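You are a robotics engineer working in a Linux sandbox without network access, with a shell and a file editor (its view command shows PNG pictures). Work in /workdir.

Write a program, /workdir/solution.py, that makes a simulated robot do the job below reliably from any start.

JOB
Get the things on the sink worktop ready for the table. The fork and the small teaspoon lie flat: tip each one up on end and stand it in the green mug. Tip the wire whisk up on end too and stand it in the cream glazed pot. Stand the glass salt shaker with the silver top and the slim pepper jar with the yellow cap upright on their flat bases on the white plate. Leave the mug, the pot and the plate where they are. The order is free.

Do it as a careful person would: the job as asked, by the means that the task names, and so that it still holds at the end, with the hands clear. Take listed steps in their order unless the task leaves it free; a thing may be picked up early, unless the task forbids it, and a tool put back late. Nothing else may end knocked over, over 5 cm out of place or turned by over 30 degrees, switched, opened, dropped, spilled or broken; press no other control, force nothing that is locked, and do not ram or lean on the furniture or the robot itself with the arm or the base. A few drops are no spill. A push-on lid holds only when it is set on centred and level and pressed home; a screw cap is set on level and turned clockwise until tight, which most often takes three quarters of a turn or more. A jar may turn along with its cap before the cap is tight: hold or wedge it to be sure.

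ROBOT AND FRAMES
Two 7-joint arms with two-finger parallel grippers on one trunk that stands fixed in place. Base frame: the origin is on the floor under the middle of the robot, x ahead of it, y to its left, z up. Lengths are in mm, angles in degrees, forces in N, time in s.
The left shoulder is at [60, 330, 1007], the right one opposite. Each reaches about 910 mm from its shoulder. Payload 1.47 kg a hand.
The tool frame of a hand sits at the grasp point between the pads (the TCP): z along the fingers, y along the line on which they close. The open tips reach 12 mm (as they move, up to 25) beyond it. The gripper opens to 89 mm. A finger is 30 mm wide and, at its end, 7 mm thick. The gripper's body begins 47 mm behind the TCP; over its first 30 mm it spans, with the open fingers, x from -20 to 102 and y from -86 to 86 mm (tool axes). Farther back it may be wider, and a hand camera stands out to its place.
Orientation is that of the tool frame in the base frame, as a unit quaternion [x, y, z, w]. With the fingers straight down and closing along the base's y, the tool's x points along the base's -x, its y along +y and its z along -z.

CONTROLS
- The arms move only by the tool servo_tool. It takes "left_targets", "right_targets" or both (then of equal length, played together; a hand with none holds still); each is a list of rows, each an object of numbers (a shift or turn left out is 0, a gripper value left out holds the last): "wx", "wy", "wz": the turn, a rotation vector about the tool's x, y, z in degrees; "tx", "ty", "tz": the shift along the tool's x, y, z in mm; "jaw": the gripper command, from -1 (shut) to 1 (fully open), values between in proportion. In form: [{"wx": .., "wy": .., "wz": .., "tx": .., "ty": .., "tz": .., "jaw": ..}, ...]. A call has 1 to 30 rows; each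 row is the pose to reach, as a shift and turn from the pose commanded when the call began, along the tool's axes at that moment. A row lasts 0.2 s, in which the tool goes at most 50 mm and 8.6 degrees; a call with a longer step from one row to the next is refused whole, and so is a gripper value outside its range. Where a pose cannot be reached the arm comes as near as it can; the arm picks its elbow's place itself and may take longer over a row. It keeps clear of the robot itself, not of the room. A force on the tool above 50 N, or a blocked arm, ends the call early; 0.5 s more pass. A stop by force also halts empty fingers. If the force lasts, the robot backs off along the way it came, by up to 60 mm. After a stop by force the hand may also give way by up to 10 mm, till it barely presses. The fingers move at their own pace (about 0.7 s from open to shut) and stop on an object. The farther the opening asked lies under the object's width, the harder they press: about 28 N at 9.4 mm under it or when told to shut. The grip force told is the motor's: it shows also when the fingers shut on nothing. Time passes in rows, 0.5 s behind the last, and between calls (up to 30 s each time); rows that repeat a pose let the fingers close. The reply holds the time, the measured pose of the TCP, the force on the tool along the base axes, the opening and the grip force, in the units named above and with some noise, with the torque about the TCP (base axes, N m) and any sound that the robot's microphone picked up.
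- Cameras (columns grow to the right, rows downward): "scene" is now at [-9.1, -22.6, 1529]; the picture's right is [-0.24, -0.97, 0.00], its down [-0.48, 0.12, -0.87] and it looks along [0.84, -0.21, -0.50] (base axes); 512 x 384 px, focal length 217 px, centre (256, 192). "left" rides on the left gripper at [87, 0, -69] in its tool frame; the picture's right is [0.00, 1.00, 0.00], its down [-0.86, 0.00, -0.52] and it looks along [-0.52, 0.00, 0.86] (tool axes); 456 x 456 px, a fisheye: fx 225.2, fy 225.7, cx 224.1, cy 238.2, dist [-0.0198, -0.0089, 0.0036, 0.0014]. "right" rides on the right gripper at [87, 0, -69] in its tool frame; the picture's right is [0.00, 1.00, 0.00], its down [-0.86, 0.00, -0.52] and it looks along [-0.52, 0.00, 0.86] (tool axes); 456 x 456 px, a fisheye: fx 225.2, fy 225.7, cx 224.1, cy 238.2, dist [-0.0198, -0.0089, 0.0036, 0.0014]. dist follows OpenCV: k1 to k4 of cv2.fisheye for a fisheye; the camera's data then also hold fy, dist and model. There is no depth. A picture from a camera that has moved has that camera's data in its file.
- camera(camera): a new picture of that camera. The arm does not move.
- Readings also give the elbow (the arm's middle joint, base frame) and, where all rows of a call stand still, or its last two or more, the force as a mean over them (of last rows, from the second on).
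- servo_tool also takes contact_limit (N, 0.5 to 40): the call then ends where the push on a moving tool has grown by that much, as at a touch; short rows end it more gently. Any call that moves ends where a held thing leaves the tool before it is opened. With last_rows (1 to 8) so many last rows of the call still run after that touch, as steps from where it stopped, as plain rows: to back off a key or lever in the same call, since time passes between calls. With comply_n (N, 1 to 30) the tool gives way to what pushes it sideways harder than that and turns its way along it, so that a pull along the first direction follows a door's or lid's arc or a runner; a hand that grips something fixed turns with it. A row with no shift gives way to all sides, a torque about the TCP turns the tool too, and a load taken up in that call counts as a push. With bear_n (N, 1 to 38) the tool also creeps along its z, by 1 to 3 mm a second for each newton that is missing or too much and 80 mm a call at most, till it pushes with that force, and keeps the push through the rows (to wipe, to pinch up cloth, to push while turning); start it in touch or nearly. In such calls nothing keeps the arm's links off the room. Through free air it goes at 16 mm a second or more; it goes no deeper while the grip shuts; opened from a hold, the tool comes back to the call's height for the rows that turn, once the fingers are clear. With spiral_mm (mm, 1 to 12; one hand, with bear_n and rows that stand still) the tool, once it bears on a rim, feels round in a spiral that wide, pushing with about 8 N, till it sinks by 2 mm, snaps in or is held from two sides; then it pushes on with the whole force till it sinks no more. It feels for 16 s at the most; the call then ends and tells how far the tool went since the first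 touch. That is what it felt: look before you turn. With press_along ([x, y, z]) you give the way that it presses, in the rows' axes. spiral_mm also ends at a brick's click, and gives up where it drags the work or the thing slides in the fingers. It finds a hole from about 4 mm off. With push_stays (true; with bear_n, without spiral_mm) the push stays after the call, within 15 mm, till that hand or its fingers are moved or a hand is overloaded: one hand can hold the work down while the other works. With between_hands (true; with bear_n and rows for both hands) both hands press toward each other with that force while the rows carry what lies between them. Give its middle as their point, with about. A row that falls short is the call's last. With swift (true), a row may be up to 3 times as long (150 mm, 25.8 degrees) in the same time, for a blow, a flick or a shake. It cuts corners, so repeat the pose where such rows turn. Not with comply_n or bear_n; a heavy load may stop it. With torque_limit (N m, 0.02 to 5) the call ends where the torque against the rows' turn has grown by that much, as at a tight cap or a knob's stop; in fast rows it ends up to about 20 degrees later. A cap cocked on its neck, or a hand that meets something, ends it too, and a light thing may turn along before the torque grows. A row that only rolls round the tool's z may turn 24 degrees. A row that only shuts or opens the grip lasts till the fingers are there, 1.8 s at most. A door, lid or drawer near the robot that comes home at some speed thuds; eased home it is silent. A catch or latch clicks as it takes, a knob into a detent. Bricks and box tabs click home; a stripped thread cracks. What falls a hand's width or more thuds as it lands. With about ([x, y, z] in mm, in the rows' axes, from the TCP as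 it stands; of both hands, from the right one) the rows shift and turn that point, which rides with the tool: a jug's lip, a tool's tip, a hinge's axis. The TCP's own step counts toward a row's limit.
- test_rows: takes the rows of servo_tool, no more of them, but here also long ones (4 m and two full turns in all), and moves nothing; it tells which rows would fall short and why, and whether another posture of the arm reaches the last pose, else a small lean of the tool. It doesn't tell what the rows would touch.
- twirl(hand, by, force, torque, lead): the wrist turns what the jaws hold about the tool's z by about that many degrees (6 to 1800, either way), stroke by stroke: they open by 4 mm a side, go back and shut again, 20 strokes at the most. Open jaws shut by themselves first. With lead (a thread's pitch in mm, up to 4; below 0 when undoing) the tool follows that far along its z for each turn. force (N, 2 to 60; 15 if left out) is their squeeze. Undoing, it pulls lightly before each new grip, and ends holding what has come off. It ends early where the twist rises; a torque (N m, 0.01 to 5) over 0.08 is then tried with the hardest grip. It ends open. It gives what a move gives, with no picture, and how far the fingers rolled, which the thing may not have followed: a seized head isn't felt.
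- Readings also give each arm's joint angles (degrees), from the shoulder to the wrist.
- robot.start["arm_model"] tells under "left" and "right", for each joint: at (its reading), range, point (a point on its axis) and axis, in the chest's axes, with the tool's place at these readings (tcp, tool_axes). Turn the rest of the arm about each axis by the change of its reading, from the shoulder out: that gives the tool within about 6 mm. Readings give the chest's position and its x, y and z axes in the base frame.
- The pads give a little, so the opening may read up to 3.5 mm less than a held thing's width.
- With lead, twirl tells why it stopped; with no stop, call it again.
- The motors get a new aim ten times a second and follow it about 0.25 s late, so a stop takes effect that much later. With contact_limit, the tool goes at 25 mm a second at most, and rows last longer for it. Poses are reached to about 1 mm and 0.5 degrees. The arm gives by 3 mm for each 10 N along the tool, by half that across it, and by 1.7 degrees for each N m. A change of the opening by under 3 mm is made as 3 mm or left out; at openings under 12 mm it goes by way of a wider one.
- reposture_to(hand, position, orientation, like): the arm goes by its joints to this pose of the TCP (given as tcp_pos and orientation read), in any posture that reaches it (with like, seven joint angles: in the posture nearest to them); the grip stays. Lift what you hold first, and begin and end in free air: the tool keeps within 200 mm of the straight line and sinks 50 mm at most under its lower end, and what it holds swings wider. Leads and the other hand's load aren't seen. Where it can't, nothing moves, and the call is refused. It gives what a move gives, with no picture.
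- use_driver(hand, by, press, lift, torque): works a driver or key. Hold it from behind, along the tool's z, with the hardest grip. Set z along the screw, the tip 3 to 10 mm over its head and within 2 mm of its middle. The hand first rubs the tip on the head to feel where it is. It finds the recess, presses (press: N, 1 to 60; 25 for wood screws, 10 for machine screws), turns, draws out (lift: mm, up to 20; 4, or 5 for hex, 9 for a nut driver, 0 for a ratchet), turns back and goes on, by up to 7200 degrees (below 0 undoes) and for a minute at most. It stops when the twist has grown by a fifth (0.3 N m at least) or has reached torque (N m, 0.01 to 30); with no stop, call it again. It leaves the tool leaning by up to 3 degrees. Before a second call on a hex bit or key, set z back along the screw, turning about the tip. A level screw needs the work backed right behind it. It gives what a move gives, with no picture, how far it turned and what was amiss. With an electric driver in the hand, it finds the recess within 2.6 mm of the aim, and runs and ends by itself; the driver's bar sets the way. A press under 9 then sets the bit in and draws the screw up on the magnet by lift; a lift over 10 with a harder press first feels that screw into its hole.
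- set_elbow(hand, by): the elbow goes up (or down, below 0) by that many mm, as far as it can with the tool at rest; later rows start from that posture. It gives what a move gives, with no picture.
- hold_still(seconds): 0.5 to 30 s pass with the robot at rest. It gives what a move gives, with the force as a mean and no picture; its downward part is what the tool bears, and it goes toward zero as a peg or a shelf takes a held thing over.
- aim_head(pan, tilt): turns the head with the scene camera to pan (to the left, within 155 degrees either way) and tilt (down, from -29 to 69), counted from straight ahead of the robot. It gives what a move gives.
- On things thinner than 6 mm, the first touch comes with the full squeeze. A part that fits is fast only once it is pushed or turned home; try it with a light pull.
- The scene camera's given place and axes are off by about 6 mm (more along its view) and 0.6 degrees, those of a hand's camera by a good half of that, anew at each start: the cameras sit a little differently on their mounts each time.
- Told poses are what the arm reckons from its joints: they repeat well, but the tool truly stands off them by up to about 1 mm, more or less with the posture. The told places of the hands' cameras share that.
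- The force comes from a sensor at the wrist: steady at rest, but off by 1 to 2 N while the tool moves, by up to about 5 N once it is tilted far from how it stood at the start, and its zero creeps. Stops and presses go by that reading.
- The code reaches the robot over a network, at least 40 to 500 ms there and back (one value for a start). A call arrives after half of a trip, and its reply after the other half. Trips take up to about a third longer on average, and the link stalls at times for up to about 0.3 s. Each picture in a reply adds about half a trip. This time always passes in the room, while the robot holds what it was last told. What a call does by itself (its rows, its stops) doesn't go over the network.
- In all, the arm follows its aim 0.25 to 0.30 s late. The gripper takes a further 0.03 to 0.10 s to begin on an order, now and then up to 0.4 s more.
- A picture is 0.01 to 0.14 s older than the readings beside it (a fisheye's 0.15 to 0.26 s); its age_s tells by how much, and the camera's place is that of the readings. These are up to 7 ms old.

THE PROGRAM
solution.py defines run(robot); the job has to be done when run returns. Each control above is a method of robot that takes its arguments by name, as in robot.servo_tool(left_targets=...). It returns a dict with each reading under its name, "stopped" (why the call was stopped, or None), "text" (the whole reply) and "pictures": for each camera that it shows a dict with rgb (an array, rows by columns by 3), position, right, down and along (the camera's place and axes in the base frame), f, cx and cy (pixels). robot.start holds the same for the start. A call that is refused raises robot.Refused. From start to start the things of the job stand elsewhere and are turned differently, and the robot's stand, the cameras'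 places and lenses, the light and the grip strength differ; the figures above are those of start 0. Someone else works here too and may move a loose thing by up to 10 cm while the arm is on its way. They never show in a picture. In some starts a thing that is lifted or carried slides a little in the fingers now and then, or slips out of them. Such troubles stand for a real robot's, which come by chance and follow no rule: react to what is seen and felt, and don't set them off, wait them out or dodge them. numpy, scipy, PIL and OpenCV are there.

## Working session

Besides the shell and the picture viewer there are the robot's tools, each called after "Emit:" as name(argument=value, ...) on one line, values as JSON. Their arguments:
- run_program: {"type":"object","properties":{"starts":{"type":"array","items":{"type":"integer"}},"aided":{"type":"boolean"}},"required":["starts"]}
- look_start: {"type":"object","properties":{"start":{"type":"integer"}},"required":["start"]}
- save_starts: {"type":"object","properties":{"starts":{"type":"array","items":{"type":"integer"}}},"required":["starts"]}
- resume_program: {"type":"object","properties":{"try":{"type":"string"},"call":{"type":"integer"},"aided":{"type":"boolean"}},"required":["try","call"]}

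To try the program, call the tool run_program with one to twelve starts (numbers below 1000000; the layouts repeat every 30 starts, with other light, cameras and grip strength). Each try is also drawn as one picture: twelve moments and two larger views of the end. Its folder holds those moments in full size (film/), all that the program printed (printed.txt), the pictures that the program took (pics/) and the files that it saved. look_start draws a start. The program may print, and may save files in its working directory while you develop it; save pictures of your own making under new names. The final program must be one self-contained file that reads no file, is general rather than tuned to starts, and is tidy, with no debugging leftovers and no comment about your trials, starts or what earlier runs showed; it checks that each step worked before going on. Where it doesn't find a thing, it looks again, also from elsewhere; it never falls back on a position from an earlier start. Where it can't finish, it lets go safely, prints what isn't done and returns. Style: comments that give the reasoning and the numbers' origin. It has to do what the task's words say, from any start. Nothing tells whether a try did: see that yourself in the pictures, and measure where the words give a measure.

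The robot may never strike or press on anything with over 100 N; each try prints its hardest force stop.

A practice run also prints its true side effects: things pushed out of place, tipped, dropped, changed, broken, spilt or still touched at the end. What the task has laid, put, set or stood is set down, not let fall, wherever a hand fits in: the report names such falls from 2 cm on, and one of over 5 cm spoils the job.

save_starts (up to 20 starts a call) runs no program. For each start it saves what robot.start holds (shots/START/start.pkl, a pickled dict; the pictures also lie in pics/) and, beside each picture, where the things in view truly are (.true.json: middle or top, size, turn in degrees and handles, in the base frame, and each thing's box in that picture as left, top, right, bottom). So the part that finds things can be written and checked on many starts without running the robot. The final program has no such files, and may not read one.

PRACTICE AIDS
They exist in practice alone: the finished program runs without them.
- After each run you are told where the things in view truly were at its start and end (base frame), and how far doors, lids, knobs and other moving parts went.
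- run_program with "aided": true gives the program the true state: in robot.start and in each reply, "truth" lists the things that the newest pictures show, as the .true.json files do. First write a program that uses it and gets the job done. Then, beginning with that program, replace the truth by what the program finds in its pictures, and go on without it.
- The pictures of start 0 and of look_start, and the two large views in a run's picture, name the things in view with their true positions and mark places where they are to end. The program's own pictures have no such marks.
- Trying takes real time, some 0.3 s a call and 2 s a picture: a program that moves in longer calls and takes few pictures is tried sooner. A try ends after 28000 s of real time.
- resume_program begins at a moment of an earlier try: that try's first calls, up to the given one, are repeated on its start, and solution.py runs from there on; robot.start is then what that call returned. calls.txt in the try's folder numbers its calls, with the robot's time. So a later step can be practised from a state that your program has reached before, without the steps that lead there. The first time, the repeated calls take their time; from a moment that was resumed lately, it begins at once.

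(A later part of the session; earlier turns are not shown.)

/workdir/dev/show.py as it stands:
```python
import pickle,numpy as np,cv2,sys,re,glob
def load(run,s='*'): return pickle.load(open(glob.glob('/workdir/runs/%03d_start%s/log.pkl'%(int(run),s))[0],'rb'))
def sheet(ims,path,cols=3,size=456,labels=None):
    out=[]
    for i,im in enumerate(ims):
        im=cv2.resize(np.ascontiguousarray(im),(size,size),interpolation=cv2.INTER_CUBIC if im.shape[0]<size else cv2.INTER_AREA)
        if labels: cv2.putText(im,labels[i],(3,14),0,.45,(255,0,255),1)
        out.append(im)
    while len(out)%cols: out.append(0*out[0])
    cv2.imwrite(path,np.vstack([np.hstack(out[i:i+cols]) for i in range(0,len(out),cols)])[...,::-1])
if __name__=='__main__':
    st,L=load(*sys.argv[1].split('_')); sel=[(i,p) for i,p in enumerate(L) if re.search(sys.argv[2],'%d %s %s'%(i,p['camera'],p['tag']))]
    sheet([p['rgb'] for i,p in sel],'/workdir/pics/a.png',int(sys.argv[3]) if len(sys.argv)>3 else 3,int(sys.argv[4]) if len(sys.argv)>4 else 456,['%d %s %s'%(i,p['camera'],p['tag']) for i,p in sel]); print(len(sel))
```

```bash
cd /workdir; cat src/70_find.py; cat dev/logger.py dev/mischief.py dev/per.py dev/lg.sh dev/sh2.py dev/ed.py dev/guard.py dev/truthscene.py
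```

```text
# --------------------------------------------------------------------------- finding things

# The edge of a wide open finger against the room, in the tool frame, as the hand's own camera sees it.
FINGER = np.array([(15.7, 53, -25), (15.7, 51.5, 10), (15.7, 44.5, 10.5), (-14.3, 44, 10.7), (-12, 44, -27)])


def find_mount(picture, tool):
    """Where a hand's camera really sits, which may be 10 mm off its told place. The open fingers show it to 1 mm."""
    view, fingers = View(picture), Outline([FINGER, FINGER * [1, -1, 1]], np.zeros(3), 60)

    def score(offsets, tolerance):
        evidence, _, whole = match(view, view.free, fingers, shifted(tool, -offsets @ tool[:3, :3].T), tolerance)
        return evidence / whole

    best = search(score, np.stack(grid(*[np.arange(-14, 15, 2.0)] * 3), -1), (2, 2, 2), 1.5, 0.6)[:1]
    told = (np.array(picture["position"]) - tool[:3, 3]) @ tool[:3, :3]
    return told + best[0] * (score(best, 0.6)[0] > 0.25)     # a true fit has about 0.4


def find_worktop(views, near=None):
    """The worktop's frame, from its three free edges: the steel is paler than all that lies beyond them."""
    along, across = np.arange(20, 1100, 40.0), np.arange(15, DEPTH, 20.0)
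    edge = np.vstack([np.c_[0 * along, along], np.c_[0 * along + DEPTH, along], np.c_[across, 0 * across]])
    inward = np.repeat([EX, -EX, EY], [len(along), len(along), len(across)], 0)
    edge = np.c_[edge, 0 * edge[:, 0]] - [DEPTH / 2, FREE_LENGTH / 2, 0]
    pale = [np.log(blur(view.rgb, 0.7).min(-1).clip(0) + 20) for view in views]

    def score(values, tolerance):
        frames, total = np.float32(lying(values[:, :2], values[:, 2])), 0
        for view, image in zip(views, pale):
            inner, outer = (view.sample(image, carried(frames, np.float32(edge + side * tolerance * inward))) for side in (1, -1))
            total = total + (np.tanh((inner - outer) / 0.4) * (inner * outer > 0)).mean(-1)
        return total

    if near is None:    # the robot stands about square to it, with the middle of the free part in reach
        yaws = np.radians(np.add.outer([0, 90, 180, 270], [-3, 0, 3])).ravel()
        values = np.stack(grid(np.arange(450, 950, 20.0), np.arange(-450, 450, 20.0), yaws), -1)
    else:
        middle = carried(near, np.array([[DEPTH / 2, FREE_LENGTH / 2, 0]]))[0]
        values = np.array([[middle[0], middle[1], np.arctan2(near[1, 0], near[0, 0])]])
    best = search(score, values, (20, 20, 0.05), 20, 7 if near is None else 4)[0]
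    frame = lying(best[:2], best[2]) @ pose([-DEPTH / 2, -FREE_LENGTH / 2, 0], np.eye(3))
    return frame, score(best[None], 7)[0] / len(views)


def open_area(view, known):
    """The part of a view that the `known` things leave free."""
    covered = np.zeros((SIZE, SIZE), np.uint8)
    for thing, frame in known.items():
        outline = OUTLINES[thing]
        to = carried(frame, outline.middle[None])[0] - view.eye
        if unit(to) @ view.axes[2] < 0.2:
            continue
        if thing in VESSELS:
            pieces = outline.trace(outline.rows(10)[0], np.float32(frame[None]), np.float32(view.eye))[0]
        else:
            rings = carried(frame, thing.skin()).reshape(40, -1, 3)
            pieces = [rings[k:k + 4].reshape(-1, 3) for k in range(0, 39, 3)]
        for piece in pieces:
            hull = cv2.convexHull(np.int32(view.project(piece).round()))
            cv2.polylines(covered, [hull], True, 1, int(6 * FOCAL / np.linalg.norm(to)) + 3)    # 6 mm to each side
            if thing is not PLATE:     # things may be on the plate or in front of it
                cv2.fillConvexPoly(covered, hull, 1)
    return view.free & (covered == 0)


class Rating:
    """How well a view shows a thing in given frames, leaving out what the `known` things cover."""

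    def __init__(self, scene, thing, view, known):
        self.thing, self.view = thing, view
        ground = view.at_height(TOP)
        # The worktop's own edge would pass for a handle or a flank. It is known to 3 mm and two thirds of a degree.
        inside = Room(scene.worktop).on_top(ground) / (3 + 0.012 * np.linalg.norm(ground - view.eye, axis=-1).clip(0, 900))
        free = open_area(view, known)
        self.free = {False: free & (inside > 1), True: free & (np.abs(inside) > 1)}     # by whether the thing stands

    def __call__(self, frames, tolerance):
        """The mean evidence along the outline, and the share of the outline that is in sight."""
        thing, view = self.thing, self.view
        evidence, seen, whole = match(view, self.free[is_upright(thing, frames[0])], OUTLINES[thing], frames, tolerance)
        if thing in (SALT, PEPPER):
            yellow = view.sample(view.yellow, carried(frames, thing.centre_line([thing.ends[0] + 8])))[:, 0]
            evidence = evidence + seen * (0.15 * (yellow - 0.6) if thing is PEPPER else -0.3 * yellow)
        # An outline of few pixels says less, since it fits by chance more easily.
        return np.array([evidence, seen]) / np.maximum(whole, 250)


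def resting(scene, thing, posture, values):
    """Frames on the worktop or the plate, from rows of x, y and, for a thing that lies, its yaw."""
    z = TOP if thing in VESSELS else scene.ground(values[:, :2])[:, None]
    return lying(values[:, :2], values[:, 2] if values.shape[1] == 3 else 0.0, z) @ posture


def values_of(thing, frame):
    level = frame @ np.linalg.inv(posture_of(thing, frame))
    return level[:2, 3] if is_upright(thing, frame) else np.r_[level[:2, 3], np.arctan2(level[1, 0], level[0, 0])]


class Fit:
    """A thing fitted to each view by itself, within about 10 mm: the cameras' mounts are off, each in its own way."""

    def __init__(self, scene, ratings, frame):
        thing, fits, rated = ratings[0].thing, [], []
        fine, posture, values = OUTLINES[thing].fine, posture_of(thing, frame), values_of(thing, frame)
        for rating in ratings:
            fit = climb(lambda v: rating(resting(scene, thing, posture, v), fine)[0], values[None],
                        np.array([4, 4, 0.04])[:len(values)], 4)[0]
            fits.append(fit[0])
            rated.append(rating(resting(scene, thing, posture, fit), fine)[:, 0])
        scores, seen = np.array(rated).T
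        distances = [np.linalg.norm(rating.view.eye - frame[:3, 3]) for rating in ratings]
        fitted = np.average(fits, 0, np.maximum(scores, 1e-3) ** 2 / np.square(distances))
        self.frame, self.halfway = resting(scene, thing, posture, np.array([fitted, (fitted + values) / 2]))
        self.total, self.quality, self.seen = scores.sum(), scores.max(), seen.max()

    def is_bare(self):
        """Most of the outline's place is in sight, and nothing shows there."""
        return self.seen > 0.7 and self.quality < 0


def seek(scene, ratings, around=None):
    """The best fit of a thing at rest: anywhere, or as far `around` a frame as someone may have moved it."""
    thing, span = ratings[0].thing, np.arange(4, 700, 9.0)
    spots = scene.spot(*grid(span, span))
    spots = spots[Room(scene.worktop).on_top(spots) > 0, :2]
    if around is not None:
        spots = spots[np.argsort(np.linalg.norm(spots - around[:2, 3], axis=1))[:700]]     # a circle of 135 mm
    index, yaw = grid(np.arange(len(spots)), np.radians(np.arange(0, 360, 9)))

    def best_in(posture):
        def score(values, tolerance):
            return sum(rating(resting(scene, thing, posture, values), tolerance)[0] for rating in ratings)

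        values = spots if is_upright(thing, posture) else np.c_[spots[index], yaw]
        found = search(score, values, (9, 9, 0.16)[:values.shape[1]], 5.5, OUTLINES[thing].fine)
        return max((Fit(scene, ratings, frame) for frame in resting(scene, thing, posture, found[:5])),
                   key=lambda fit: fit.total)

    fit = best_in(thing.postures[0])
    if thing in scene.handled or len(thing.postures) > 1 and fit.quality < OUTLINES[thing].sure:
        fit = max(fit, best_in(thing.postures[-1]), key=lambda either: either.total)
    return fit


def stray(thing, a, b):
    """How far a thing's ends lie apart in two frames."""
    ends = np.zeros((1, 3)) if thing in VESSELS else thing.centre_line(thing.ends)
    return np.linalg.norm(carried(a, ends) - carried(b, ends), axis=1).max()


def rate(scene, thing, views):
    """A small thing's outline also fits part of a large one, but not the other way round; so those are left out."""
    known = {other: scene.frame_of(other) for other in BY_SIZE[:BY_SIZE.index(thing)] if scene.sightings[other]}
    return [Rating(scene, thing, view, known) for view in views]


def update(scene, thing, views, margin=0.03):
    """Brings a thing's place up to date; another place has to fit better than the believed one by `margin`."""
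    ratings = rate(scene, thing, views)
    old, count, sure = scene.frame_of(thing), scene.sightings[thing], OUTLINES[thing].sure
    if count == 0:
        fit = seek(scene, ratings)
        if fit.quality > sure:
            scene.note(thing, fit.frame, 1)
        return
    stay, fit = Fit(scene, ratings, old), seek(scene, ratings, old)
    # Seen along its length, cutlery looks much the same face up and face down.
    margin += 0.03 * (posture_of(thing, fit.frame) is not posture_of(thing, old))
    if fit.quality > sure and fit.total > stay.total + margin:
        scene.note(thing, fit.frame, count + 1 if stray(thing, fit.frame, old) < 15 else 1)
    elif stay.quality > sure / 2:     # at one given place, chance fits far worse than in a whole search
        scene.note(thing, stay.halfway, count + 1)
    elif stay.is_bare() or count == 1:     # a single sighting that is not borne out counts for nothing
        scene.sightings[thing] = 0
    if thing is MUG and scene.sightings[MUG] > count:
        frames = scene.frame_of(MUG) @ pose(np.zeros(3), turn(EZ, np.radians(np.arange(0, 360, 3))))
        for view in views:
            evidence, _, whole = match(view, open_area(view, {MUG: frames[0]}), MUG_HANDLE, frames, 2.5)
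            scene.handle += evidence / np.maximum(whole, 1)


def observe(scene, view, wanted, margin=0.03):
    """Updates the wanted thing. Others that should be in plain sight but are not become doubtful."""
    for thing in BY_SIZE:
        if thing is wanted:
            update(scene, thing, [view], margin)
        elif scene.sightings[thing] > 1 and (thing not in scene.placed or thing.stands):
            frame = scene.frame_of(thing)
            to = frame[:3, 3] - view.eye
            # From farther off or flatter, the mount's error shifts a thing by more than a fit makes up for.
            if np.linalg.norm(to) < 400 and unit(to)[2] < -0.65:
                if Fit(scene, rate(scene, thing, [view]), frame).is_bare():
                    scene.sightings[thing] = 1


def has_moved(scene, vessel, views):
    """Whether views from afar, which are good to 25 mm, clearly show a vessel elsewhere; that place is then noted."""
    ratings, old = rate(scene, vessel, views), scene.frame_of(vessel)
    stay, fit = Fit(scene, ratings, old), seek(scene, ratings, old)
    # So few pixels make a poor fit, but where the vessel no longer stands the fit is poorer by 0.05 to 0.3.
    moved = fit.total > max(1.5 * stay.total, stay.total + 0.04, 0) and stray(vessel, fit.frame, old) > 28
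    if moved:
        scene.note(vessel, fit.frame, 1)
    return moved


def pot_is_filled(xy, view):
    """The empty pot is an even brown inside. The whisk mirrors that, but here and there also the greenish rim."""
    mouth = view.free
    for height, radius in ((POT.rim, 81), (TOP + 186, 77)):     # 11 mm inside both ends of the rim's inner face
        mouth = mouth & (np.linalg.norm(view.at_height(height)[..., :2] - xy, axis=-1) < radius)
    red, green, _ = (blur(view.rgb, 1.0) + 8)[mouth].T
    # The wall's own green share varies by up to 0.07; the whisk raises it further in 1 to 15 % of the mouth.
    return mouth.sum() > 2000 and np.mean(green / red > np.median(green / red) + 0.085) > 0.003


class Sunk(Outline):
    """The outline of a piece of cutlery without the part that the mug's wall hides."""

    def __init__(self, item, xy):
        self.vessel, self.xy, self.whole = item.vessel, np.float32(xy), OUTLINES[item]
        super().__init__(self.whole.strokes, self.whole.middle, self.whole.radius)

    def trace(self, rows, frames, eye):
        points, shown = self.whole.trace(rows, frames, eye)
        below = self.vessel.rim - points[..., 2]
        crossing = points[..., :2] + (below / (eye[2] - points[..., 2]))[..., None] * (eye[:2] - points[..., :2])
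        return points, shown & ((below < 0) | (np.linalg.norm(crossing - self.xy, axis=-1) < self.vessel.inner - 4))


def leaning(item, xy, values):
    """Frames of a utensil that rests against its vessel's rim.

    A row gives the direction of that place on the rim, how far the foot is set back from the middle,
    aside and off the floor, and the turn about its own length.
    """
    vessel, (toward, back, aside, up, roll) = item.vessel, values.T
    foot = -back[:, None] * heading(toward) + aside[:, None] * heading(toward + np.pi / 2) + (vessel.floor + up)[:, None] * EZ
    line = unit(vessel.inner * heading(toward) + vessel.rim * EZ - foot)
    rot = turn(EZ, np.arctan2(line[:, 1], line[:, 0])) @ turn(EY, np.arccos(line[:, 2])) @ erect(item, roll)
    return pose(foot + np.r_[xy, 0] - apply(rot, item.foot), rot)


def seek_inside(scene, item, views, known):
    """The best frame for a utensil in its vessel, and the mean evidence for it in the views."""
    xy, size = scene.vessels[item.vessel], item.vessel.inner
    outline, free = Sunk(item, xy), [open_area(view, known) for view in views]

    def score(values, tolerance):
        sums = [match(view, area, outline, leaning(item, xy, values), tolerance) for view, area in zip(views, free)]
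        each = [evidence / np.maximum(whole, 150) for evidence, _, whole in sums]
        # A line of the floor or the sink may fit in one view, but hardly in all.
        return (np.mean(each, 0) + np.min(each, 0)) / 2

    values = np.stack(grid(np.radians(np.arange(0, 360, 6)), size * np.linspace(-0.1, 0.7, 5),
                           size * np.linspace(-0.5, 0.5, 5), [-4, 10], np.arange(6) * np.pi / 3), -1)
    best = search(score, values, (0.1, size / 4, size / 4, 12, 1), 5, 2.5)[:1]
    return leaning(item, xy, best)[0], score(best, 2.5)[0]
# ---- development only: log pictures and decisions beside the truth
import pickle, time, sys
np.set_printoptions(precision=1, suppress=True, linewidth=200)
LOG=[]; TAG=['']; TRUTH={}; RIG=[None]
_view=Rig.view
_stdout=sys.stdout; _file=open('full.txt','w')
class _Tee:
    def write(self,s): _file.write(s); _file.flush()
    def flush(self): pass
sys.stdout=_Tee()
def _camera(self,camera):
    r=self.robot.camera(camera=camera); p=dict(r['pictures'][camera]); p['truth']=r.get('truth') or []
    p['joints']={h:self.joints(h) for h in HANDS}; p['widths']={h:self.width(h) for h in HANDS}; p['tools']={h:self.tool(h) for h in HANDS}; p['camera']=camera; p['tag']=TAG[0]; p['clock']=self.now['clock']
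    for t in p['truth']:
        if t['name'] in NAMES: TRUTH[NAMES[t['name']]]=t
    LOG.append(p); return p
def _logged_view(self,camera,picture=None):
    RIG[0]=self
    if picture is None:
        self.rest(); picture=_camera(self,camera)
        print('  [%d] %s %s t=%.0f'%(len(LOG)-1,camera,TAG[0],self.now['clock']))
    return _view(self,camera,picture)
Rig.view=_logged_view
FITS=[]
_Fit=Fit; _seek=seek
class Fit(_Fit):
    def __init__(self,*a): super().__init__(*a); FITS.append(self)
def seek(*a):
    n=len(FITS); f=_seek(*a); del FITS[n:]; FITS.append(f); f.sought=True; return f
def _err(thing,frame):
    t=TRUTH.get(thing)
    if t is None or frame is None: return ''
    v=values_of(thing,frame); tr=true_place(t); tv=tr if thing in VESSELS else values_of(thing,tr)
    if len(v)!=len(tv): return 'WRONG POSE true tilt %s'%t['tilt']
    e=v-tv
    if len(e)==3: e[2]=np.degrees((e[2]+np.pi)%(2*np.pi)-np.pi)
    over=thing in ITEMS and posture_of(thing,frame) is not posture_of(thing,tr)
    return 'FLIPPED '*over+'err %s%s'%(e.round(),' BAD' if np.abs(e).max()>10 else '')
_update=update
def update(scene,thing,views,margin=0.03):
    del FITS[:]; c=scene.sightings[thing]; _update(scene,thing,views,margin)
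    print('     *%-11s %d->%d'%(thing.name,c,scene.sightings[thing]),' '.join('%s %.2f/%.1f'%('seek' if hasattr(f,'sought') else 'stay',f.quality,f.seen) for f in FITS),_err(thing,scene.frame_of(thing)),*(['handle',np.flatnonzero((scene.handle>scene.handle.max()-.06).reshape(12,-1).any(1)),TRUTH.get(MUG) and '%.1f'%(TRUTH[MUG]['yaw']%360/30)] if thing is MUG else []))
_observe=observe
def observe(scene,view,wanted,margin=0.03):
    was=dict(scene.sightings); _observe(scene,view,wanted,margin)
    for k in BY_SIZE:
        if k is not wanted and scene.sightings[k]<was[k]: print('      DOUBT',k.name,_err(k,scene.frame_of(k)))
_moved=has_moved
def has_moved(scene,vessel,views):
    del FITS[:]; r=_moved(scene,vessel,views); print('      moved',vessel.name,r,' '.join('%.2f %.2f/%.1f'%(f.total,f.quality,f.seen) for f in FITS),(FITS[-1].frame[:2,3]-scene.vessels[vessel]).round(),_err(vessel,scene.frame_of(vessel))); return r
_pot=pot_is_filled
def pot_is_filled(xy,view):
    r=_pot(xy,view); t=TRUTH.get(WHISK); print('      filled',r,t and (t['centre']-np.r_[xy,TOP]).round()); return r
_seek_inside=seek_inside
def seek_inside(scene,item,views,known):
    fr,q=_seek_inside(scene,item,views,known); t=TRUTH.get(item); c=carried(fr,OUTLINES[item].middle[None])[0]
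    print('      inside',item.name,'%.2f'%q,t and ('err',(c-t['centre']).round(),'true rel',(t['centre']-np.r_[scene.vessels[item.vessel],TOP]).round(),'tilt',t['tilt']))
    return fr,q
def spy(item,plan,tag):
    rig=RIG[0]; tool=rig.tool(plan.hand); planned=carried(np.linalg.inv(plan.grip),np.array([[0,0,item.profile[:,2].max()/(1 if item.round else 2)]]))[0]
    if not TRUTH: return print('  ~',tag,'w',rig.width(plan.hand))
    TAG[0]=tag+' '+item.name; TRUTH.pop(item,None); _camera(rig,plan.hand); t=TRUTH.get(item)
    print('  ~ [%d]'%(len(LOG)-1),tag,'w',rig.width(plan.hand),t and ('in-hand off',(tool[:3,:3].T@(t['centre']-tool[:3,3])-planned).round(1),'tilt',t['tilt'],t['foot_top_z']))
def wrap(cls,name,before=None,after=None):
    old=getattr(cls,name)
    def new(self,*a,**k):
        if before: before(self,*a)
        r=old(self,*a,**k)
        if after: after(self,r,*a)
        return r
    setattr(cls,name,new)
def tag(s): TAG[0]=s
wrap(Scout,'withdraw',None,lambda s,r,h,*a:print('  withdrawn gap %.0f'%s.scene.body(h,s.rig.width(h)).gaps(s.rig.joints(h)).min()))
wrap(Scout,'survey',lambda s:tag('survey'))
wrap(Scout,'confirm',lambda s,t:tag('close '+t.name),lambda s,r,t:tag('sweep '+t.name))
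wrap(Job,'is_there',lambda s,v:tag('watch '+(v.name if v else '')))
wrap(Scout,'look_inside',lambda s,t:tag('check '+t.name))
wrap(Job,'aim',lambda s,i,p:(tag('hover '+i.name),print('==',i.name,p.hand,'RELAY' if p.vessel is None else '','try',s.tries[i],'open %.0f'%p.grips.opening,'at',s.scene.items[i][:3,3],'to',p.put.frame[:3,3],'up',(p.put.frame[:3,:3]@i.up)*100,'tool z',p.take.tool[:3,2]*100,p.put.tool[:3,2]*100)))
wrap(Job,'take',lambda s,i,p,t:tag('before '+i.name))
wrap(Job,'carry',lambda s,i,p,w:print('  shut',s.rig.width(p.hand),'t',s.rig.now['clock']),lambda s,r,i,p,w:(print('  carried',len(r[0]),'rows, raised',r[1],'t',s.rig.now['clock']),spy(i,p,'above')))
wrap(Job,'lower',None,lambda s,r,i,p,x:print('  lowered',r,(s.rig.tool(p.hand)-p.put.tool)[:3,3].round(1),'w',s.rig.width(p.hand)))
_swing=Rig.swing
def _logged_swing(self,hand,goal,splits=2):
    q=self.joints(hand)
    if splits<2: print('  SWING split',splits)
    try: return _swing(self,hand,goal,splits)
    except Setback:
        print('  SWING',hand,'from',np.degrees(q),'to',np.degrees(goal),'got',np.degrees(self.joints(hand))); raise
Rig.swing=_logged_swing
_note=Rig._note
def _noted(self,reply):
    r=_note(self,reply)
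    if r and 'as much as was asked' not in r: print('  STOP',r[:150])
    return r
Rig._note=_noted
_run=run
def run(robot):
    t=time.time()
    try:
        _run(robot)
        print('END clock',RIG[0].now['clock'],'real %.0f'%(time.time()-t),'cpu %.0f'%time.process_time())
    finally:
        for p in LOG: p['rgb']=np.asarray(p['rgb'],'u1')
        sys.stdout=_stdout
        print(''.join(l[:110].rstrip()+'\n' for l in open('full.txt') if l[0] not in ' =' or 'STOP' in l)[-900:])
        pickle.dump((dict(robot.start),LOG),open('log.pkl','wb'))
# ---- development only: let each thing go once on its way, to exercise the recovery
_DONE=set(); _carry=Job.carry
def _mischief(self,item,plan,way):
    rig,hand=self.rig,plan.hand
    if item in _DONE or plan.vessel is None: return _carry(self,item,plan,way)
    _DONE.add(item); rng=np.random.default_rng(int(abs(rig.tool(hand)[:3,3].sum())*10))
    rows=as_rows([rig.tool(hand),*way],CARRY_STEP); k=int(len(rows)*rng.uniform(.25,.92))
    rig.glide(hand,rows[:k],step=CARRY_STEP+1)
    if item.stands and rig.width(hand)>EMPTY:
        t=shifted(rig.tool(hand),15*EZ); rig.line(hand,t); sign=1 if t[2,0]<0.05 else -1
        for s in (sign,-sign):
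            goal=t@pose([0,0,0],turn(EY,-s*.55))
            if plan.put.body.can_follow(rig.joints(hand),goal) is not None: rig.line(hand,goal); break
    w=rig.width(hand); rig.jaws(hand,w+22); rig.line(hand,shifted(rig.tool(hand),45*item.stands*EZ+.1)); rig.jaws(hand,0)
    print('MISCHIEF',item.name,'row',k,'of',len(rows),'w',rig.width(hand)); spy(item,plan,'dropped')
    return rows[:k],None
Job.carry=_mischief
import lib,pickle,glob,re,time,sys
from show import sheet
exec(lib.source('79')); exec(open('/workdir/dev/truthscene.py').read())
RUNS=sorted(glob.glob('/workdir/runs/*/log.pkl'))
def tool0(st,h): return pose(st[h+'_tcp_pos'],Rotation.from_quat(st[h+'_orientation']).as_matrix())
def log(name):
    st,L=pickle.load(open([r for r in RUNS if re.search(name,r)][-1],'rb'))
    st['mounts']=m={h:find_mount(st['pictures'][h],tool0(st,h)) for h in HANDS}
    for p in L: p['st']=st
    return st,L
class FakeRig(Rig):
    def __init__(s,st,p=None):
        s.now=dict(st); s.arms={h:Arm(st,h) for h in HANDS}; s.mounts=st['mounts']
        if p: s.joints=p['joints'].get; s.tool=p['tools'].get; s.width=p['widths'].get
def start_views(st): return [FakeRig(st).view(c,p) for c,p in st['pictures'].items()]
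def view(p): return FakeRig(p['st'],p).view(p['camera'],p)
class S(Scene):
    def __init__(s,w): s.worktop=w; s.vessels={}; s.items={}; s.sightings=dict.fromkeys(BY_SIZE,0); s.placed=set(); s.handled=set(); s.handle=np.zeros(120)
np.set_printoptions(precision=2,suppress=True,linewidth=150)
def front(st):
    T={t['name']:t for t in st['truth']}
    pot=T['glazed plant pot']['centre']
    return ([455,-492] if pot[1]<150 else [452,-286]) if pot[1]>0 else None
def truth_of(ps,k):
    for p in ps[::-1]:
        for t in p['truth']:
            if NAMES.get(t['name']) is k: return t
def params(k,t):
    tr=true_place(t)
    if k in VESSELS: return tr,(lambda v:lying(v,0.)),np.array([1.,1])
    if k.stands: return foot_of(k,tr)[:2],(lambda v:standing(k,v,0.,t['foot_top_z'][0])),np.array([1.,1])
    return np.r_[tr[:2,3],np.arctan2(tr[1,0],tr[0,0])],(lambda v:lying(v[:,:2],v[:,2])),np.array([1,1,.012])
def crop(v,outline,frame,size=300,mode='both',dots=True):
    pts,j=outline.rows(5); w,sh=outline.trace(pts,np.float32(frame[None]),np.float32(v.eye)); uv=v.project(w[0][sh[0]])
    c=(uv.min(0)+uv.max(0))/2; h=np.ptp(uv,axis=0).max()/2*1.15+8; k=size/2/h
    M=np.array([[k,0,size/2-k*c[0]],[0,k,size/2-k*c[1]]])
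    a=cv2.warpAffine(np.clip(v.rgb,0,255).astype('u1'),M,(size,size),flags=cv2.INTER_CUBIC)
    b=cv2.warpAffine(np.dstack([(255-255*v.edges.max(-1)-30*~v.free).astype('u1')]*3),M,(size,size),flags=cv2.INTER_NEAREST)
    for q in (uv-c)*k+size/2:
        cv2.circle(b,tuple(q.round().astype(int).tolist()),1,(255,0,0),-1)
        if mode=='rgb': cv2.circle(a,tuple(q.round().astype(int).tolist()),1,(255,0,0),-1)
    return [a] if mode=='rgb' else [a,b]

def mean(v,k,fr,tol=2.,free=None):
    e,s,w=match(v,v.free if free is None else free,OUTLINES[k],fr,tol); return e/np.maximum(w,1),s/np.maximum(w,1),w
#!/bin/bash
# lg.sh run from to : compact log between picture numbers
grep -v 'watch\|moved .* False\|withdrawn' /workdir/runs/$1/full.txt | awk -v a=$2 -v b=$3 '/^  \[/{n=substr($1,2)+0; if(n>=a&&n<=b) printf "%s %s%s ",$1,substr($2,1,1),substr($3,1,2); next} n>=a&&n<=b{print}' | sed 's/  */ /g; s/\. / /g; s/\.\]/]/g; s/\[ /[/g; s/array(//g; s/[()'"'"']//g' | cut -c1-${4:-150}
import pickle,glob,re,sys
from show import sheet
ims=[];lab=[]
for r in sorted(glob.glob('/workdir/runs/*/log.pkl')):
    if not re.search(sys.argv[1],r): continue
    st,L=pickle.load(open(r,'rb'))
    for i,p in enumerate(L):
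        if re.search(sys.argv[2],'%d %s %s'%(i,p['camera'],p['tag'])): ims.append(p['rgb']); lab.append('%s %d %s %s'%(r.split('start')[-1][:-8],i,p['camera'][0],p['tag']))
c=int(sys.argv[3]) if len(sys.argv)>3 else 6
sheet(ims,'/workdir/pics/a.png',c,min(456,1920//c),lab); print(len(ims))
def sub(f,a,b):
    p='/workdir/src/'+f; s=open(p).read(); assert s.count(a)==1,(f,a[:60],s.count(a)); open(p,'w').write(s.replace(a,b))
def between(f,a,b,new):
    p='/workdir/src/'+f; s=open(p).read(); assert s.count(a)==1,(f,a,s.count(a)); i=s.index(a); j=len(s) if b is None else s.index(b,i); open(p,'w').write(s[:i]+new+s[j:])
# ---- development only: end a run that takes too long
import signal as _signal, threading as _threading, os as _os, time as _time, sys as _sys
_guarded=run
def run(robot):
    def stop():
        print('GUARD: out of time'); _sys.stdout.flush(); _os._exit(3)
    t=_threading.Timer(4500,stop); t.daemon=True; t.start()
    try: _guarded(robot)
    finally: t.cancel()
NAMES={'teaspoon':SPOON,'fork':FORK,'whisk':WHISK,'salt shaker':SALT,'spice jar':PEPPER,'enamel mug':MUG,'glazed plant pot':POT,'side plate':PLATE}
CORNER={0:([455,-492],0),3:([450,-285],0),6:([458,-288],0)}
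def true_place(t):
    k=NAMES[t['name']]; c=np.array(t.get('centre',t.get('top')))[:2]; a=np.radians(t['yaw'])
    if k is MUG: return c-15.5*heading(a)[:2]
    if k in VESSELS: return c
    if k.stands and t['tilt']<30: return standing(k,c,0.,t['foot_top_z'][0])
    return lying(c,a)@(k.postures[-1] if t['tilt']>120 and not k.round else np.eye(4))
def true_worktop(front):
    return pose([*front,TOP],np.eye(3)) if front else pose([335,180,TOP],turn(EZ,-np.pi/2))
def true_scene(truth,front,arms):
    sc=Scene(true_worktop(front),arms)
    for t in truth:
        if t['name'] in NAMES:
            k=NAMES[t['name']]; (sc.vessels if k in VESSELS else sc.items)[k]=true_place(t)
            if k is MUG: sc.handle[int(t['yaw']%360/3)]=1
    return sc
```

```bash
cd /workdir; cp -r src old/src_v4; grep -n "MISCHIEF\|==\|no way\|not where\|Not done\|slipped\|END" runs/025_start326/full.txt | cut -c1-170; cat runs/025_start326/printed.txt | tail -30
```

```text
31:== teaspoon left RELAY try 1 open 34 at [731.1  56.8 910. ] to [611.1  77.6 910. ] up [100.   -0.   -1.2] tool z [ 40.7   0.2 -91.4] [ 40.7  -0.  -91.4]
47:== teaspoon left  try 2 open 34 at [608.7  76.3 910. ] to [904.6  26.6 978.2] up [33.   8.9 94. ] tool z [  -0.    0. -100.] [ 92.  -27.1 -28.4]
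52:MISCHIEF teaspoon row 5 of 16 w 0.0
54:the teaspoon slipped out
62:== fork left  try 1 open 36 at [445.4  95.7 910. ] to [ 894.4   -9.6 1007.2] up [ 17.1 -29.6  94. ] tool z [  -0.   -0. -100.] [ 85.5 -48.9 -17.3]
67:MISCHIEF fork row 22 of 24 w 0.0
69:the fork slipped out
91:there is no way to move the fork
94:== whisk right  try 1 open 35 at [542.6 -66.9 910. ] to [ 889.9 -244.1 1060.9] up [-17.1 -29.6  94. ] tool z [  -0.    0. -100.] [97.2 -4.5 23.2]
101:the fork is not where it was
118:== whisk right RELAY try 2 open 47 at [540.9 -66.7 910. ] to [ 556.2 -142.4  910. ] up [ 86.4 -49.9  -6.5] tool z [  -0.    0. -100.] [  -0.    0. -100.]
125:the fork is not where it was
140:== salt shaker right  try 1 open 63 at [ 424.2 -199.   954.9] to [ 590.  -394.2  960.9] up [  0.   0. 100.] tool z [-40.6 -40.6 -81.9] [-28.7 -49.7 -81.9]
149:MISCHIEF salt shaker row 8 of 12 w 0.0
151:the salt shaker slipped out
159:== salt shaker right RELAY try 2 open 65 at [ 617.1 -379.5  916. ] to [ 666.2 -197.4  910. ] up [ -0.  -99.9  -4.6] tool z [ -6.7 -43.1 -90. ] [ 15.9 -40.7 -90. ]
210:== pepper jar right  try 1 open 69 at [ 411.  -326.7  961. ] to [ 596.2 -399.5  967. ] up [ -0.  -0. 100.] tool z [-66.3 -38.3 -64.3] [-13.3 -75.4 -64.3]
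219:MISCHIEF pepper jar row 7 of 12 w 0.0
221:the pepper jar slipped out
229:== pepper jar right  try 2 open 69 at [ 591.  -360.9  916. ] to [ 596.5 -399.   967. ] up [ -0.  -0. 100.] tool z [-17.4 -19.1 -96.6] [-16.8 -95.1 -25.9]
255:== teaspoon left RELAY try 3 open 34 at [716.4  67.2 910. ] to [611.1  77.6 910. ] up [100.   -0.   -1.2] tool z [ 20.8   1.1 -97.8] [ 20.8  -0.  -97.8]
271:== teaspoon left  try 4 open 34 at [612.2  76.2 910. ] to [906.8  26.6 978.2] up [33.   8.9 94. ] tool z [  -0.    0. -100.] [ 92.  -27.1 -28.4]
293:there is no way to move the fork
296:== whisk right  try 3 open 35 at [542.2 -67.  910. ] to [ 878.  -240.  1060.9] up [-29.6 -17.1  94. ] tool z [  -0.    0. -100.] [ 81.9 -52.5  23.2]
301:MISCHIEF whisk row 27 of 30 w 0.0
303:the whisk slipped out
312:== salt shaker right  try 3 open 63 at [ 668.1 -198.7  910. ] to [ 561.1 -354.   960.9] up [ -0.   0. 100.] tool z [ -0.4  25.9 -96.6] [ 17.  -96.2 -21.4]
365:there is no way to move the fork
368:there is no way to move the fork
369:Not done: the fork does not stand in the mug.
370:END clock 1441.7 real 2353 cpu 282
MISCHIEF teaspoon row 5 of 16 w 0.0
the teaspoon slipped out
MISCHIEF fork row 22 of 24 w 0.0
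the fork slipped out
there is no way to move the fork
the fork is not where it was
the fork is not where it was
MISCHIEF salt shaker row 8 of 12 w 0.0
the salt shaker slipped out
MISCHIEF pepper jar row 7 of 12 w 0.0
the pepper jar slipped out
there is no way to move the fork
MISCHIEF whisk row 27 of 30 w 0.0
the whisk slipped out
there is no way to move the fork
there is no way to move the fork
Not done: the fork does not stand in the mug.
END clock 1441.7 real 2353 cpu 282
```

```bash
cd /workdir; sed -n 60,135p runs/025_start326/full.txt | cut -c1-170; sed -n 285,370p runs/025_start326/full.txt | cut -c1-150; ls runs/025_start326
```

```text
  [24] right close mug t=206
     *mug         1->2 stay 0.42/0.9 seek 0.42/0.9 err [-2.  1.] handle [3] 3.2
== fork left  try 1 open 36 at [445.4  95.7 910. ] to [ 894.4   -9.6 1007.2] up [ 17.1 -29.6  94. ] tool z [  -0.   -0. -100.] [ 85.5 -48.9 -17.3]
  [25] left hover fork t=224
     *fork        2->3 stay 0.30/0.8 seek 0.30/0.8 err [-1. -1. -0.]
  [26] left before fork t=236
     *fork        3->4 stay 0.31/0.8 seek 0.33/0.9 err [-1. -0. -0.]
MISCHIEF fork row 22 of 24 w 0.0
  ~ [27] dropped w 0.0 ('in-hand off', array([-160.5,  158.8,   24.8]), 'tilt', 99, [900.0, 938.0])
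the fork slipped out
  withdrawn gap 79
  [28] left check fork t=257
  [29] left check fork t=262
     *mug         2->3 stay 0.34/1.0 seek 0.34/1.0 err [-3.  0.] handle [3] 3.3
      inside fork 0.07 ('err', array([ 90., 132.,  76.]), 'true rel', array([-125., -112.,    9.]), 'tilt', 99)
  [30] left check fork t=270
  [31] left check fork t=274
     *mug         3->4 stay 0.37/1.0 seek 0.37/1.0 err [-3. -0.] handle [3] 3.3
      inside fork 0.02 ('err', array([ 77., 128.,  94.]), 'true rel', array([-125., -111.,    9.]), 'tilt', 99)
  [32] right close fork t=288
     *fork        0->1 seek 0.15/1.0 FLIPPED err [ 1.  4. -0.]
  [33] right close fork t=294
     *fork        1->0 stay 0.00/1.0 seek 0.08/1.0 FLIPPED err [ 1.  4. -0.]
  [34] right close fork t=299
     *fork        0->1 seek 0.27/1.0 FLIPPED err [4. 7. 3.]
  [35] left close fork t=314
     *fork        1->1 stay -0.03/1.0 seek 0.25/1.0 err [3. 1. 2.]
  [36] left close fork t=322
     *fork        1->2 stay 0.17/1.0 seek 0.17/1.0 err [ 5.  2. -0.]
  [37] left close mug t=330
     *mug         1->2 stay 0.33/0.9 seek 0.35/0.9 err [-2.  0.] handle [3] 3.3
there is no way to move the fork
  [38] left close pot t=346
     *pot         1->2 stay 0.33/1.0 seek 0.33/1.0 err [-2. -0.]
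== whisk right  try 1 open 35 at [542.6 -66.9 910. ] to [ 889.9 -244.1 1060.9] up [-17.1 -29.6  94. ] tool z [  -0.    0. -100.] [97.2 -4.5 23.2]
  [39] right hover whisk t=367
     *whisk       2->3 stay 0.25/0.9 seek 0.25/0.9 err [-2.  3.  0.]
  [40] right before whisk t=376
     *whisk       3->4 stay 0.22/0.6 seek 0.22/0.6 err [-3.  3.  0.]
      DOUBT fork err [ 5.  2. -0.]
  withdrawn gap 48
the fork is not where it was
  [41] right close whisk t=385
     *whisk       1->2 stay 0.22/1.0 seek 0.22/1.0 err [-3.  3.  0.]
  [42] right close fork t=392
     *fork        1->0 stay 0.00/1.0 seek 0.07/1.0 err [ 5.  2. -0.]
  [43] right close fork t=397
     *fork        0->0 seek 0.08/0.6 err [ 5.  2. -0.]
  [44] right sweep fork t=402
     *fork        0->1 seek 0.16/0.6 err [ 49. -25. 175.] BAD
  [45] right close fork t=411
     *fork        1->1 stay 0.10/0.6 seek 0.22/1.0 FLIPPED err [ 3. 12.  1.] BAD
  [46] left close fork t=425
     *fork        1->1 stay -0.07/1.0 seek 0.24/1.0 err [-7.  7.  3.]
  [47] left close fork t=432
     *fork        1->2 stay 0.16/1.0 seek 0.18/1.0 err [-4.  6.  4.]
  [48] left close pot t=437
     *pot         1->2 stay 0.31/0.9 seek 0.31/0.9 err [-2.  2.]
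== whisk right RELAY try 2 open 47 at [540.9 -66.7 910. ] to [ 556.2 -142.4  910. ] up [ 86.4 -49.9  -6.5] tool z [  -0.    0. -100.] [  -0.    0. -100.]
  [49] right hover whisk t=462
     *whisk       2->3 stay 0.30/1.0 seek 0.30/1.0 err [-2.  3.  0.]
  [50] right before whisk t=472
     *whisk       3->4 stay 0.27/0.9 seek 0.27/0.9 err [-2.  2.  0.]
      DOUBT fork err [-4.  6.  4.]
  withdrawn gap 63
the fork is not where it was
  [51] right close whisk t=481
     *whisk       1->2 stay 0.17/1.0 seek 0.18/1.0 err [-2.  3. -0.]
  [52] right close fork t=493
     *fork        1->0 stay -0.01/1.0 seek 0.07/0.5 err [-4.  6.  4.]
  [53] right close fork t=497
     *fork        0->0 seek 0.10/0.8 err [-4.  6.  4.]
  [54] right sweep fork t=507
     *fork        0->1 seek 0.18/1.0 FLIPPED err [11. 11. -1.] BAD
  [55] left close fork t=520
     *fork        1->1 stay -0.06/1.0 seek 0.22/1.0 err [-4.  4.  3.]
      moved mug False 0.10 0.05/0.3 0.10 0.05/0.3 [ 2. -0.] err [-2. -0.]
  withdrawn gap 77
  [122] left check teaspoon t=1088
  [123] left check teaspoon t=1093
     *mug         2->3 stay 0.32/1.0 seek 0.31/1.0 err [-2.  1.] handle [3] 3.3
      inside teaspoon 0.27 ('err', array([-3., -0.,  2.]), 'true rel', array([29.,  6., 64.]), 'tilt', 61)
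  [124] left close mug t=1097
     *mug         1->2 stay 0.31/1.0 seek 0.32/1.0 err [-1.  2.] handle [3] 3.3
there is no way to move the fork
  [125] right close pot t=1124
     *pot         1->2 stay 0.33/1.0 seek 0.33/1.0 err [1. 2.]
== whisk right  try 3 open 35 at [542.2 -67.  910. ] to [ 878.  -240.  1060.9] up [-29.6 -17.1  94. ] tool z [  -0.    0. -100.] [ 81.9 -52.5  23.2]
  [126] right hover whisk t=1137
     *whisk       2->3 stay 0.32/0.9 seek 0.31/0.9 err [-3.  3.  0.]
  [127] right before whisk t=1147
     *whisk       3->4 stay 0.23/0.7 seek 0.24/0.7 err [-3.  2.  1.]
MISCHIEF whisk row 27 of 30 w 0.0
  ~ [128] dropped w 0.0 ('in-hand off', array([-258.7,   49.6,   16.9]), 'tilt', 114, [900.0, 1172.0])
the whisk slipped out
  withdrawn gap 83
  [129] right check whisk t=1169
  [130] right check whisk t=1176
     *pot         2->3 stay 0.35/1.0 seek 0.35/1.0 err [2. 1.]
      filled True [-28.  -3. 126.]
      filled True [-28.  -3. 126.]
  [131] right close plate t=1184
     *plate       1->2 stay 0.47/1.0 seek 0.46/1.0 err [0. 0.]
== salt shaker right  try 3 open 63 at [ 668.1 -198.7  910. ] to [ 561.1 -354.   960.9] up [ -0.   0. 100.] tool z [ -0.4  25.9 -96.6] [ 17.  -96.2 -2
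  [132] right hover salt shaker t=1194
     *salt shaker 2->3 stay 0.28/1.0 seek 0.28/1.0 err [ 0. -2. 90.] BAD
  [133] right before salt shaker t=1202
     *salt shaker 3->4 stay 0.31/1.0 seek 0.31/1.0 err [ 0. -2. 89.] BAD
  [134] right before salt shaker t=1206
     *salt shaker 4->5 stay 0.31/1.0 seek 0.31/1.0 err [ 0. -1. 89.] BAD
  [135] right before salt shaker t=1210
     *salt shaker 5->6 stay 0.40/1.0 seek 0.40/1.0 err [ 1. -1. 89.] BAD
  shut 36.7 t 1213.0
  carried 18 rows, raised 0.0 t 1221.8
  ~ [136] above w 36.7 ('in-hand off', array([-2.5,  0. ,  4.2]), 'tilt', 3, [948.0, 1039.0])
  [137] left watch plate t=1223
  [138] right watch plate t=1225
      moved plate False 0.22 0.16/0.4 0.22 0.16/0.4 [-1. -1.] err [0. 0.]
  lowered True [-0.  -0.1  4.1] w 36.7
  [139] left watch plate t=1231
  [140] right watch plate t=1233
      moved plate False 0.25 0.22/0.5 0.25 0.22/0.5 [ 1. -3.] err [0. 0.]
  withdrawn gap 63
  [141] right close pepper jar t=1247
     *pepper jar  1->2 stay 0.29/0.8 seek 0.29/0.8 err [-0.  1.]
  [142] right close salt shaker t=1252
     *salt shaker 0->1 seek 0.14/0.4 err [ 0. -0.]
  [143] right close salt shaker t=1263
     *salt shaker 1->2 stay 0.38/1.0 seek 0.38/1.0 err [0. 0.]
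  [144] right close mug t=1272
     *mug         1->2 stay 0.27/0.9 seek 0.27/0.9 err [-1.  1.] handle [3] 3.3
      DOUBT fork err [-7.  5.  2.]
  [145] right close fork t=1279
     *fork        1->0 stay -0.04/1.0 seek 0.07/0.8 err [-7.  5.  2.]
  [146] left close fork t=1296
     *fork        0->0 seek 0.10/1.0 err [-7.  5.  2.]
  [147] left sweep fork t=1302
     *fork        0->1 seek 0.18/1.0 FLIPPED err [17.  0.  2.] BAD
  [148] left close fork t=1310
     *fork        1->1 stay 0.04/1.0 seek 0.20/1.0 err [2. 5. 2.]
  [149] left close fork t=1318
     *fork        1->0 stay 0.02/1.0 seek 0.07/0.6 err [2. 5. 2.]
  [150] left close fork t=1325
     *fork        0->1 seek 0.16/1.0 err [-5.  5.  5.]
  [151] right close fork t=1341
     *fork        1->1 stay 0.08/1.0 seek 0.17/1.0 FLIPPED err [1. 8. 3.]
  [152] right close fork t=1353
     *fork        1->0 stay 0.06/1.0 seek 0.11/0.6 FLIPPED err [1. 8. 3.]
  [153] left sweep fork t=1371
     *fork        0->1 seek 0.20/1.0 err [-10.   8.   2.]
  [154] left close fork t=1377
     *fork        1->0 stay 0.06/1.0 seek 0.11/1.0 err [-10.   8.   2.]
  [155] left close fork t=1384
     *fork        0->1 seek 0.19/1.0 err [4. 2. 2.]
  [156] left close fork t=1390
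     *fork        1->2 stay 0.07/1.0 seek 0.09/0.6 err [2. 1. 4.]
there is no way to move the fork
  [157] left close mug t=1417
     *mug         1->2 stay 0.31/0.9 seek 0.31/0.9 err [-1.  1.] handle [3] 3.3
there is no way to move the fork
Not done: the fork does not stand in the mug.
END clock 1441.7 real 2353 cpu 282
calls.txt
film
film.png
full.txt
log.pkl
pics
printed.txt
solution.py
```

```bash
cd /workdir/dev; export OMP_NUM_THREADS=1; python3 sh2.py '025_start326' '^(32|33|34|35|36|46|54|156) ' 4
```

```text
8
```

View /workdir/pics/a.png

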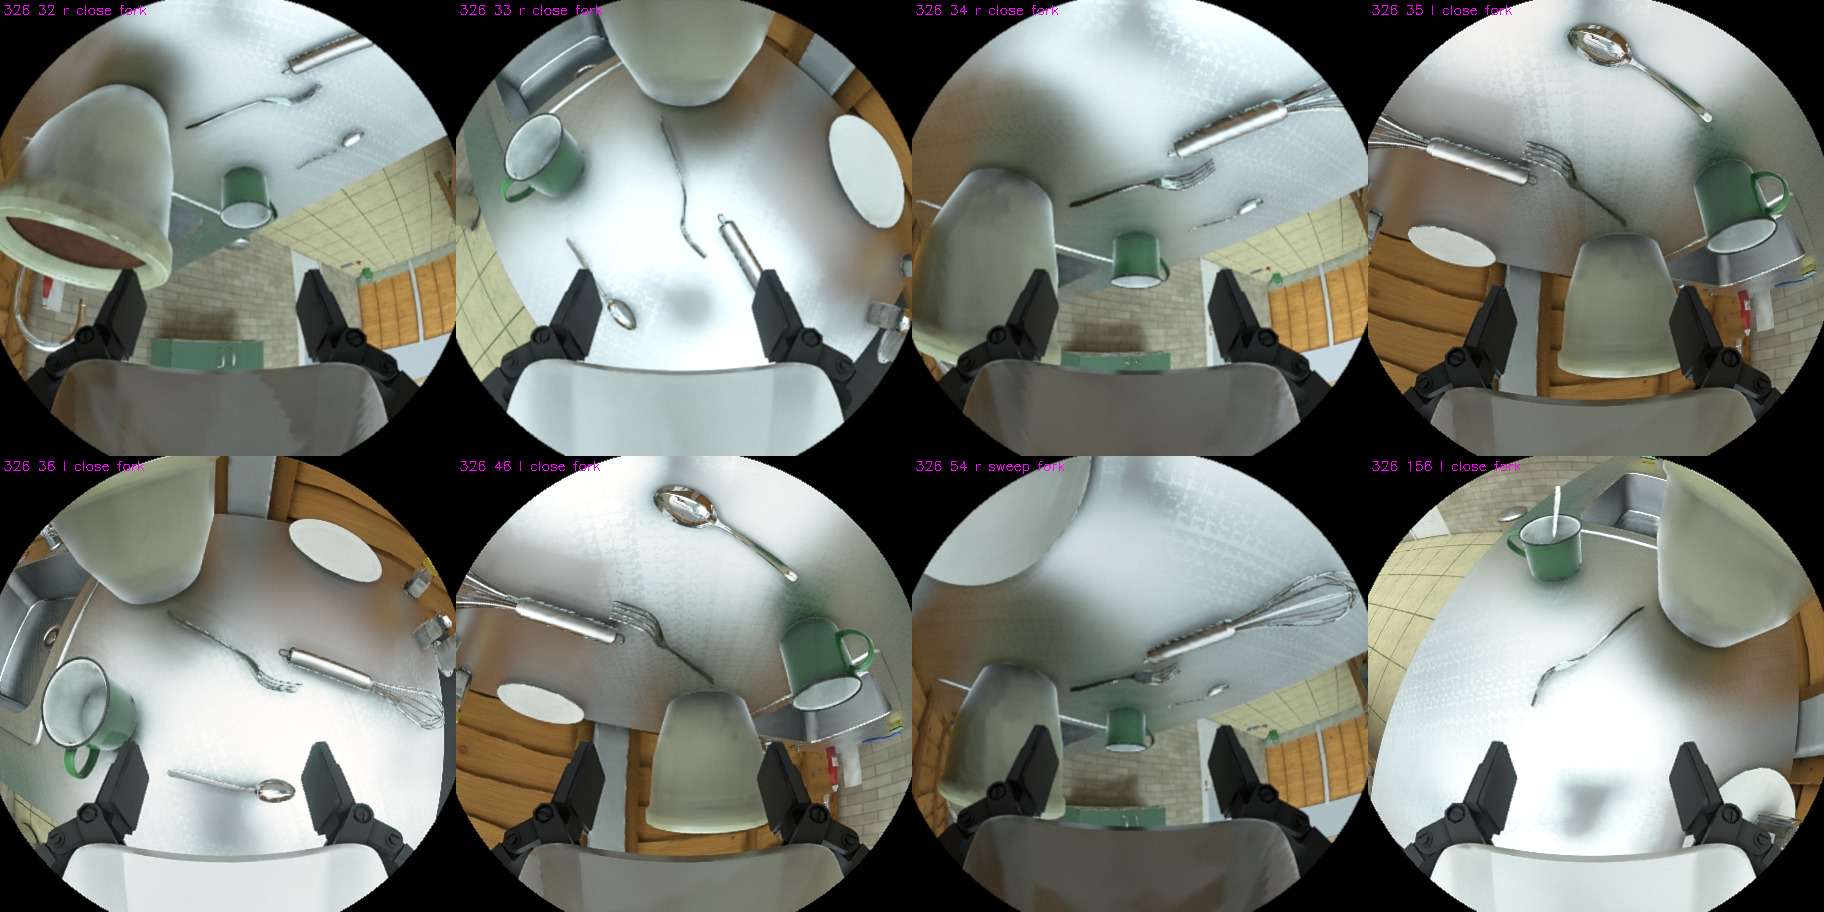

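```bash
cd /workdir/runs; for r in 0[12]*; do f=$r/full.txt; [ -f $f ] || f=$r/printed.txt; echo "$r: $(grep -h 'slipped\|Not done\|taken back\|has been moved\|no way\|not where' $f | cut -c1-50 | sort | uniq -c | tr -s ' ' | tr '\n' ';')"; done | tail -50
```

```text
012_start23: 
013_start0: 
013_start13: 
013_start4:  3 SETBACK no way to move the teaspoon;
014_start4: 
015_start2: 
016_start5: 
017_start4:  2 SETBACK no way to move the teaspoon; 1 SETBACK the teaspoon slipped out;
018_start103:  1 SETBACK the teaspoon slipped out;
018_start108: 
018_start116: 
018_start119: 
018_start96: 
018_start97:  1 SETBACK the teaspoon slipped out;
019_start103: 
019_start116: 
019_start96: 
019_start97: 
020_start300: 
020_start301: 
020_start302:  1 the teaspoon is not where it was; 1 the whisk slipped out;
020_start303: 
020_start304:  1 the fork slipped out;
020_start305: 
020_start306: 
020_start307: 
020_start308:  1 Not done: the teaspoon does not stand in the mug.; 1 the fork is not where it was; 1 the teaspoon is not where it was;
020_start309: 
020_start310: 
020_start311: 
022_start307: 
022_start308: 
023_start311:  4 the teaspoon is not where it was; 1 the teaspoon slipped out;
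023_start312: 
023_start313: 
023_start314: 
023_start315: 
023_start316: 
023_start317:  1 Not done: the fork does not stand in the mug.; 1 Not done: the teaspoon does not stand in the mug.; 1 the teaspoon slipped out; 4 there is no way to move the fork; 4 there is no way to move the teaspoon;
023_start318: 
023_start319:  1 the mug is not where it was; 2 the teaspoon slipped out;
023_start320: 
023_start321:  1 Not done: the teaspoon does not stand in the mug.; 1 the teaspoon slipped out; 4 there is no way to move the teaspoon;
023_start322:  1 the fork is not where it was; 1 the fork slipped out;
024_start323: 
024_start324: 
025_start325:  1 the fork slipped out; 1 the pepper jar slipped out; 1 the salt shaker slipped out; 1 the teaspoon slipped out; 1 the whisk slipped out;
025_start326:  1 Not done: the fork does not stand in the mug.; 2 the fork is not where it was; 1 the fork slipped out; 1 the pepper jar slipped out; 1 the salt shaker slipped out; 1 the teaspoon slipped out; 1 the whisk slipped out; 4 there is no way to move the fork;
025_start327:  1 the fork slipped out; 1 the pepper jar slipped out; 2 the salt shaker is not where it was; 1 the salt shaker slipped out; 1 the teaspoon slipped out; 1 the whisk slipped out;
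025_start328:  1 Not done: the teaspoon does not stand in the mug.; 1 Not done: the whisk does not stand in the pot.; 1 the fork slipped out; 1 the pepper jar slipped out; 1 the salt shaker slipped out; 1 the teaspoon slipped out; 1 the whisk slipped out; 3 there is no way to move the teaspoon; 1 there is no way to move the whisk;
```

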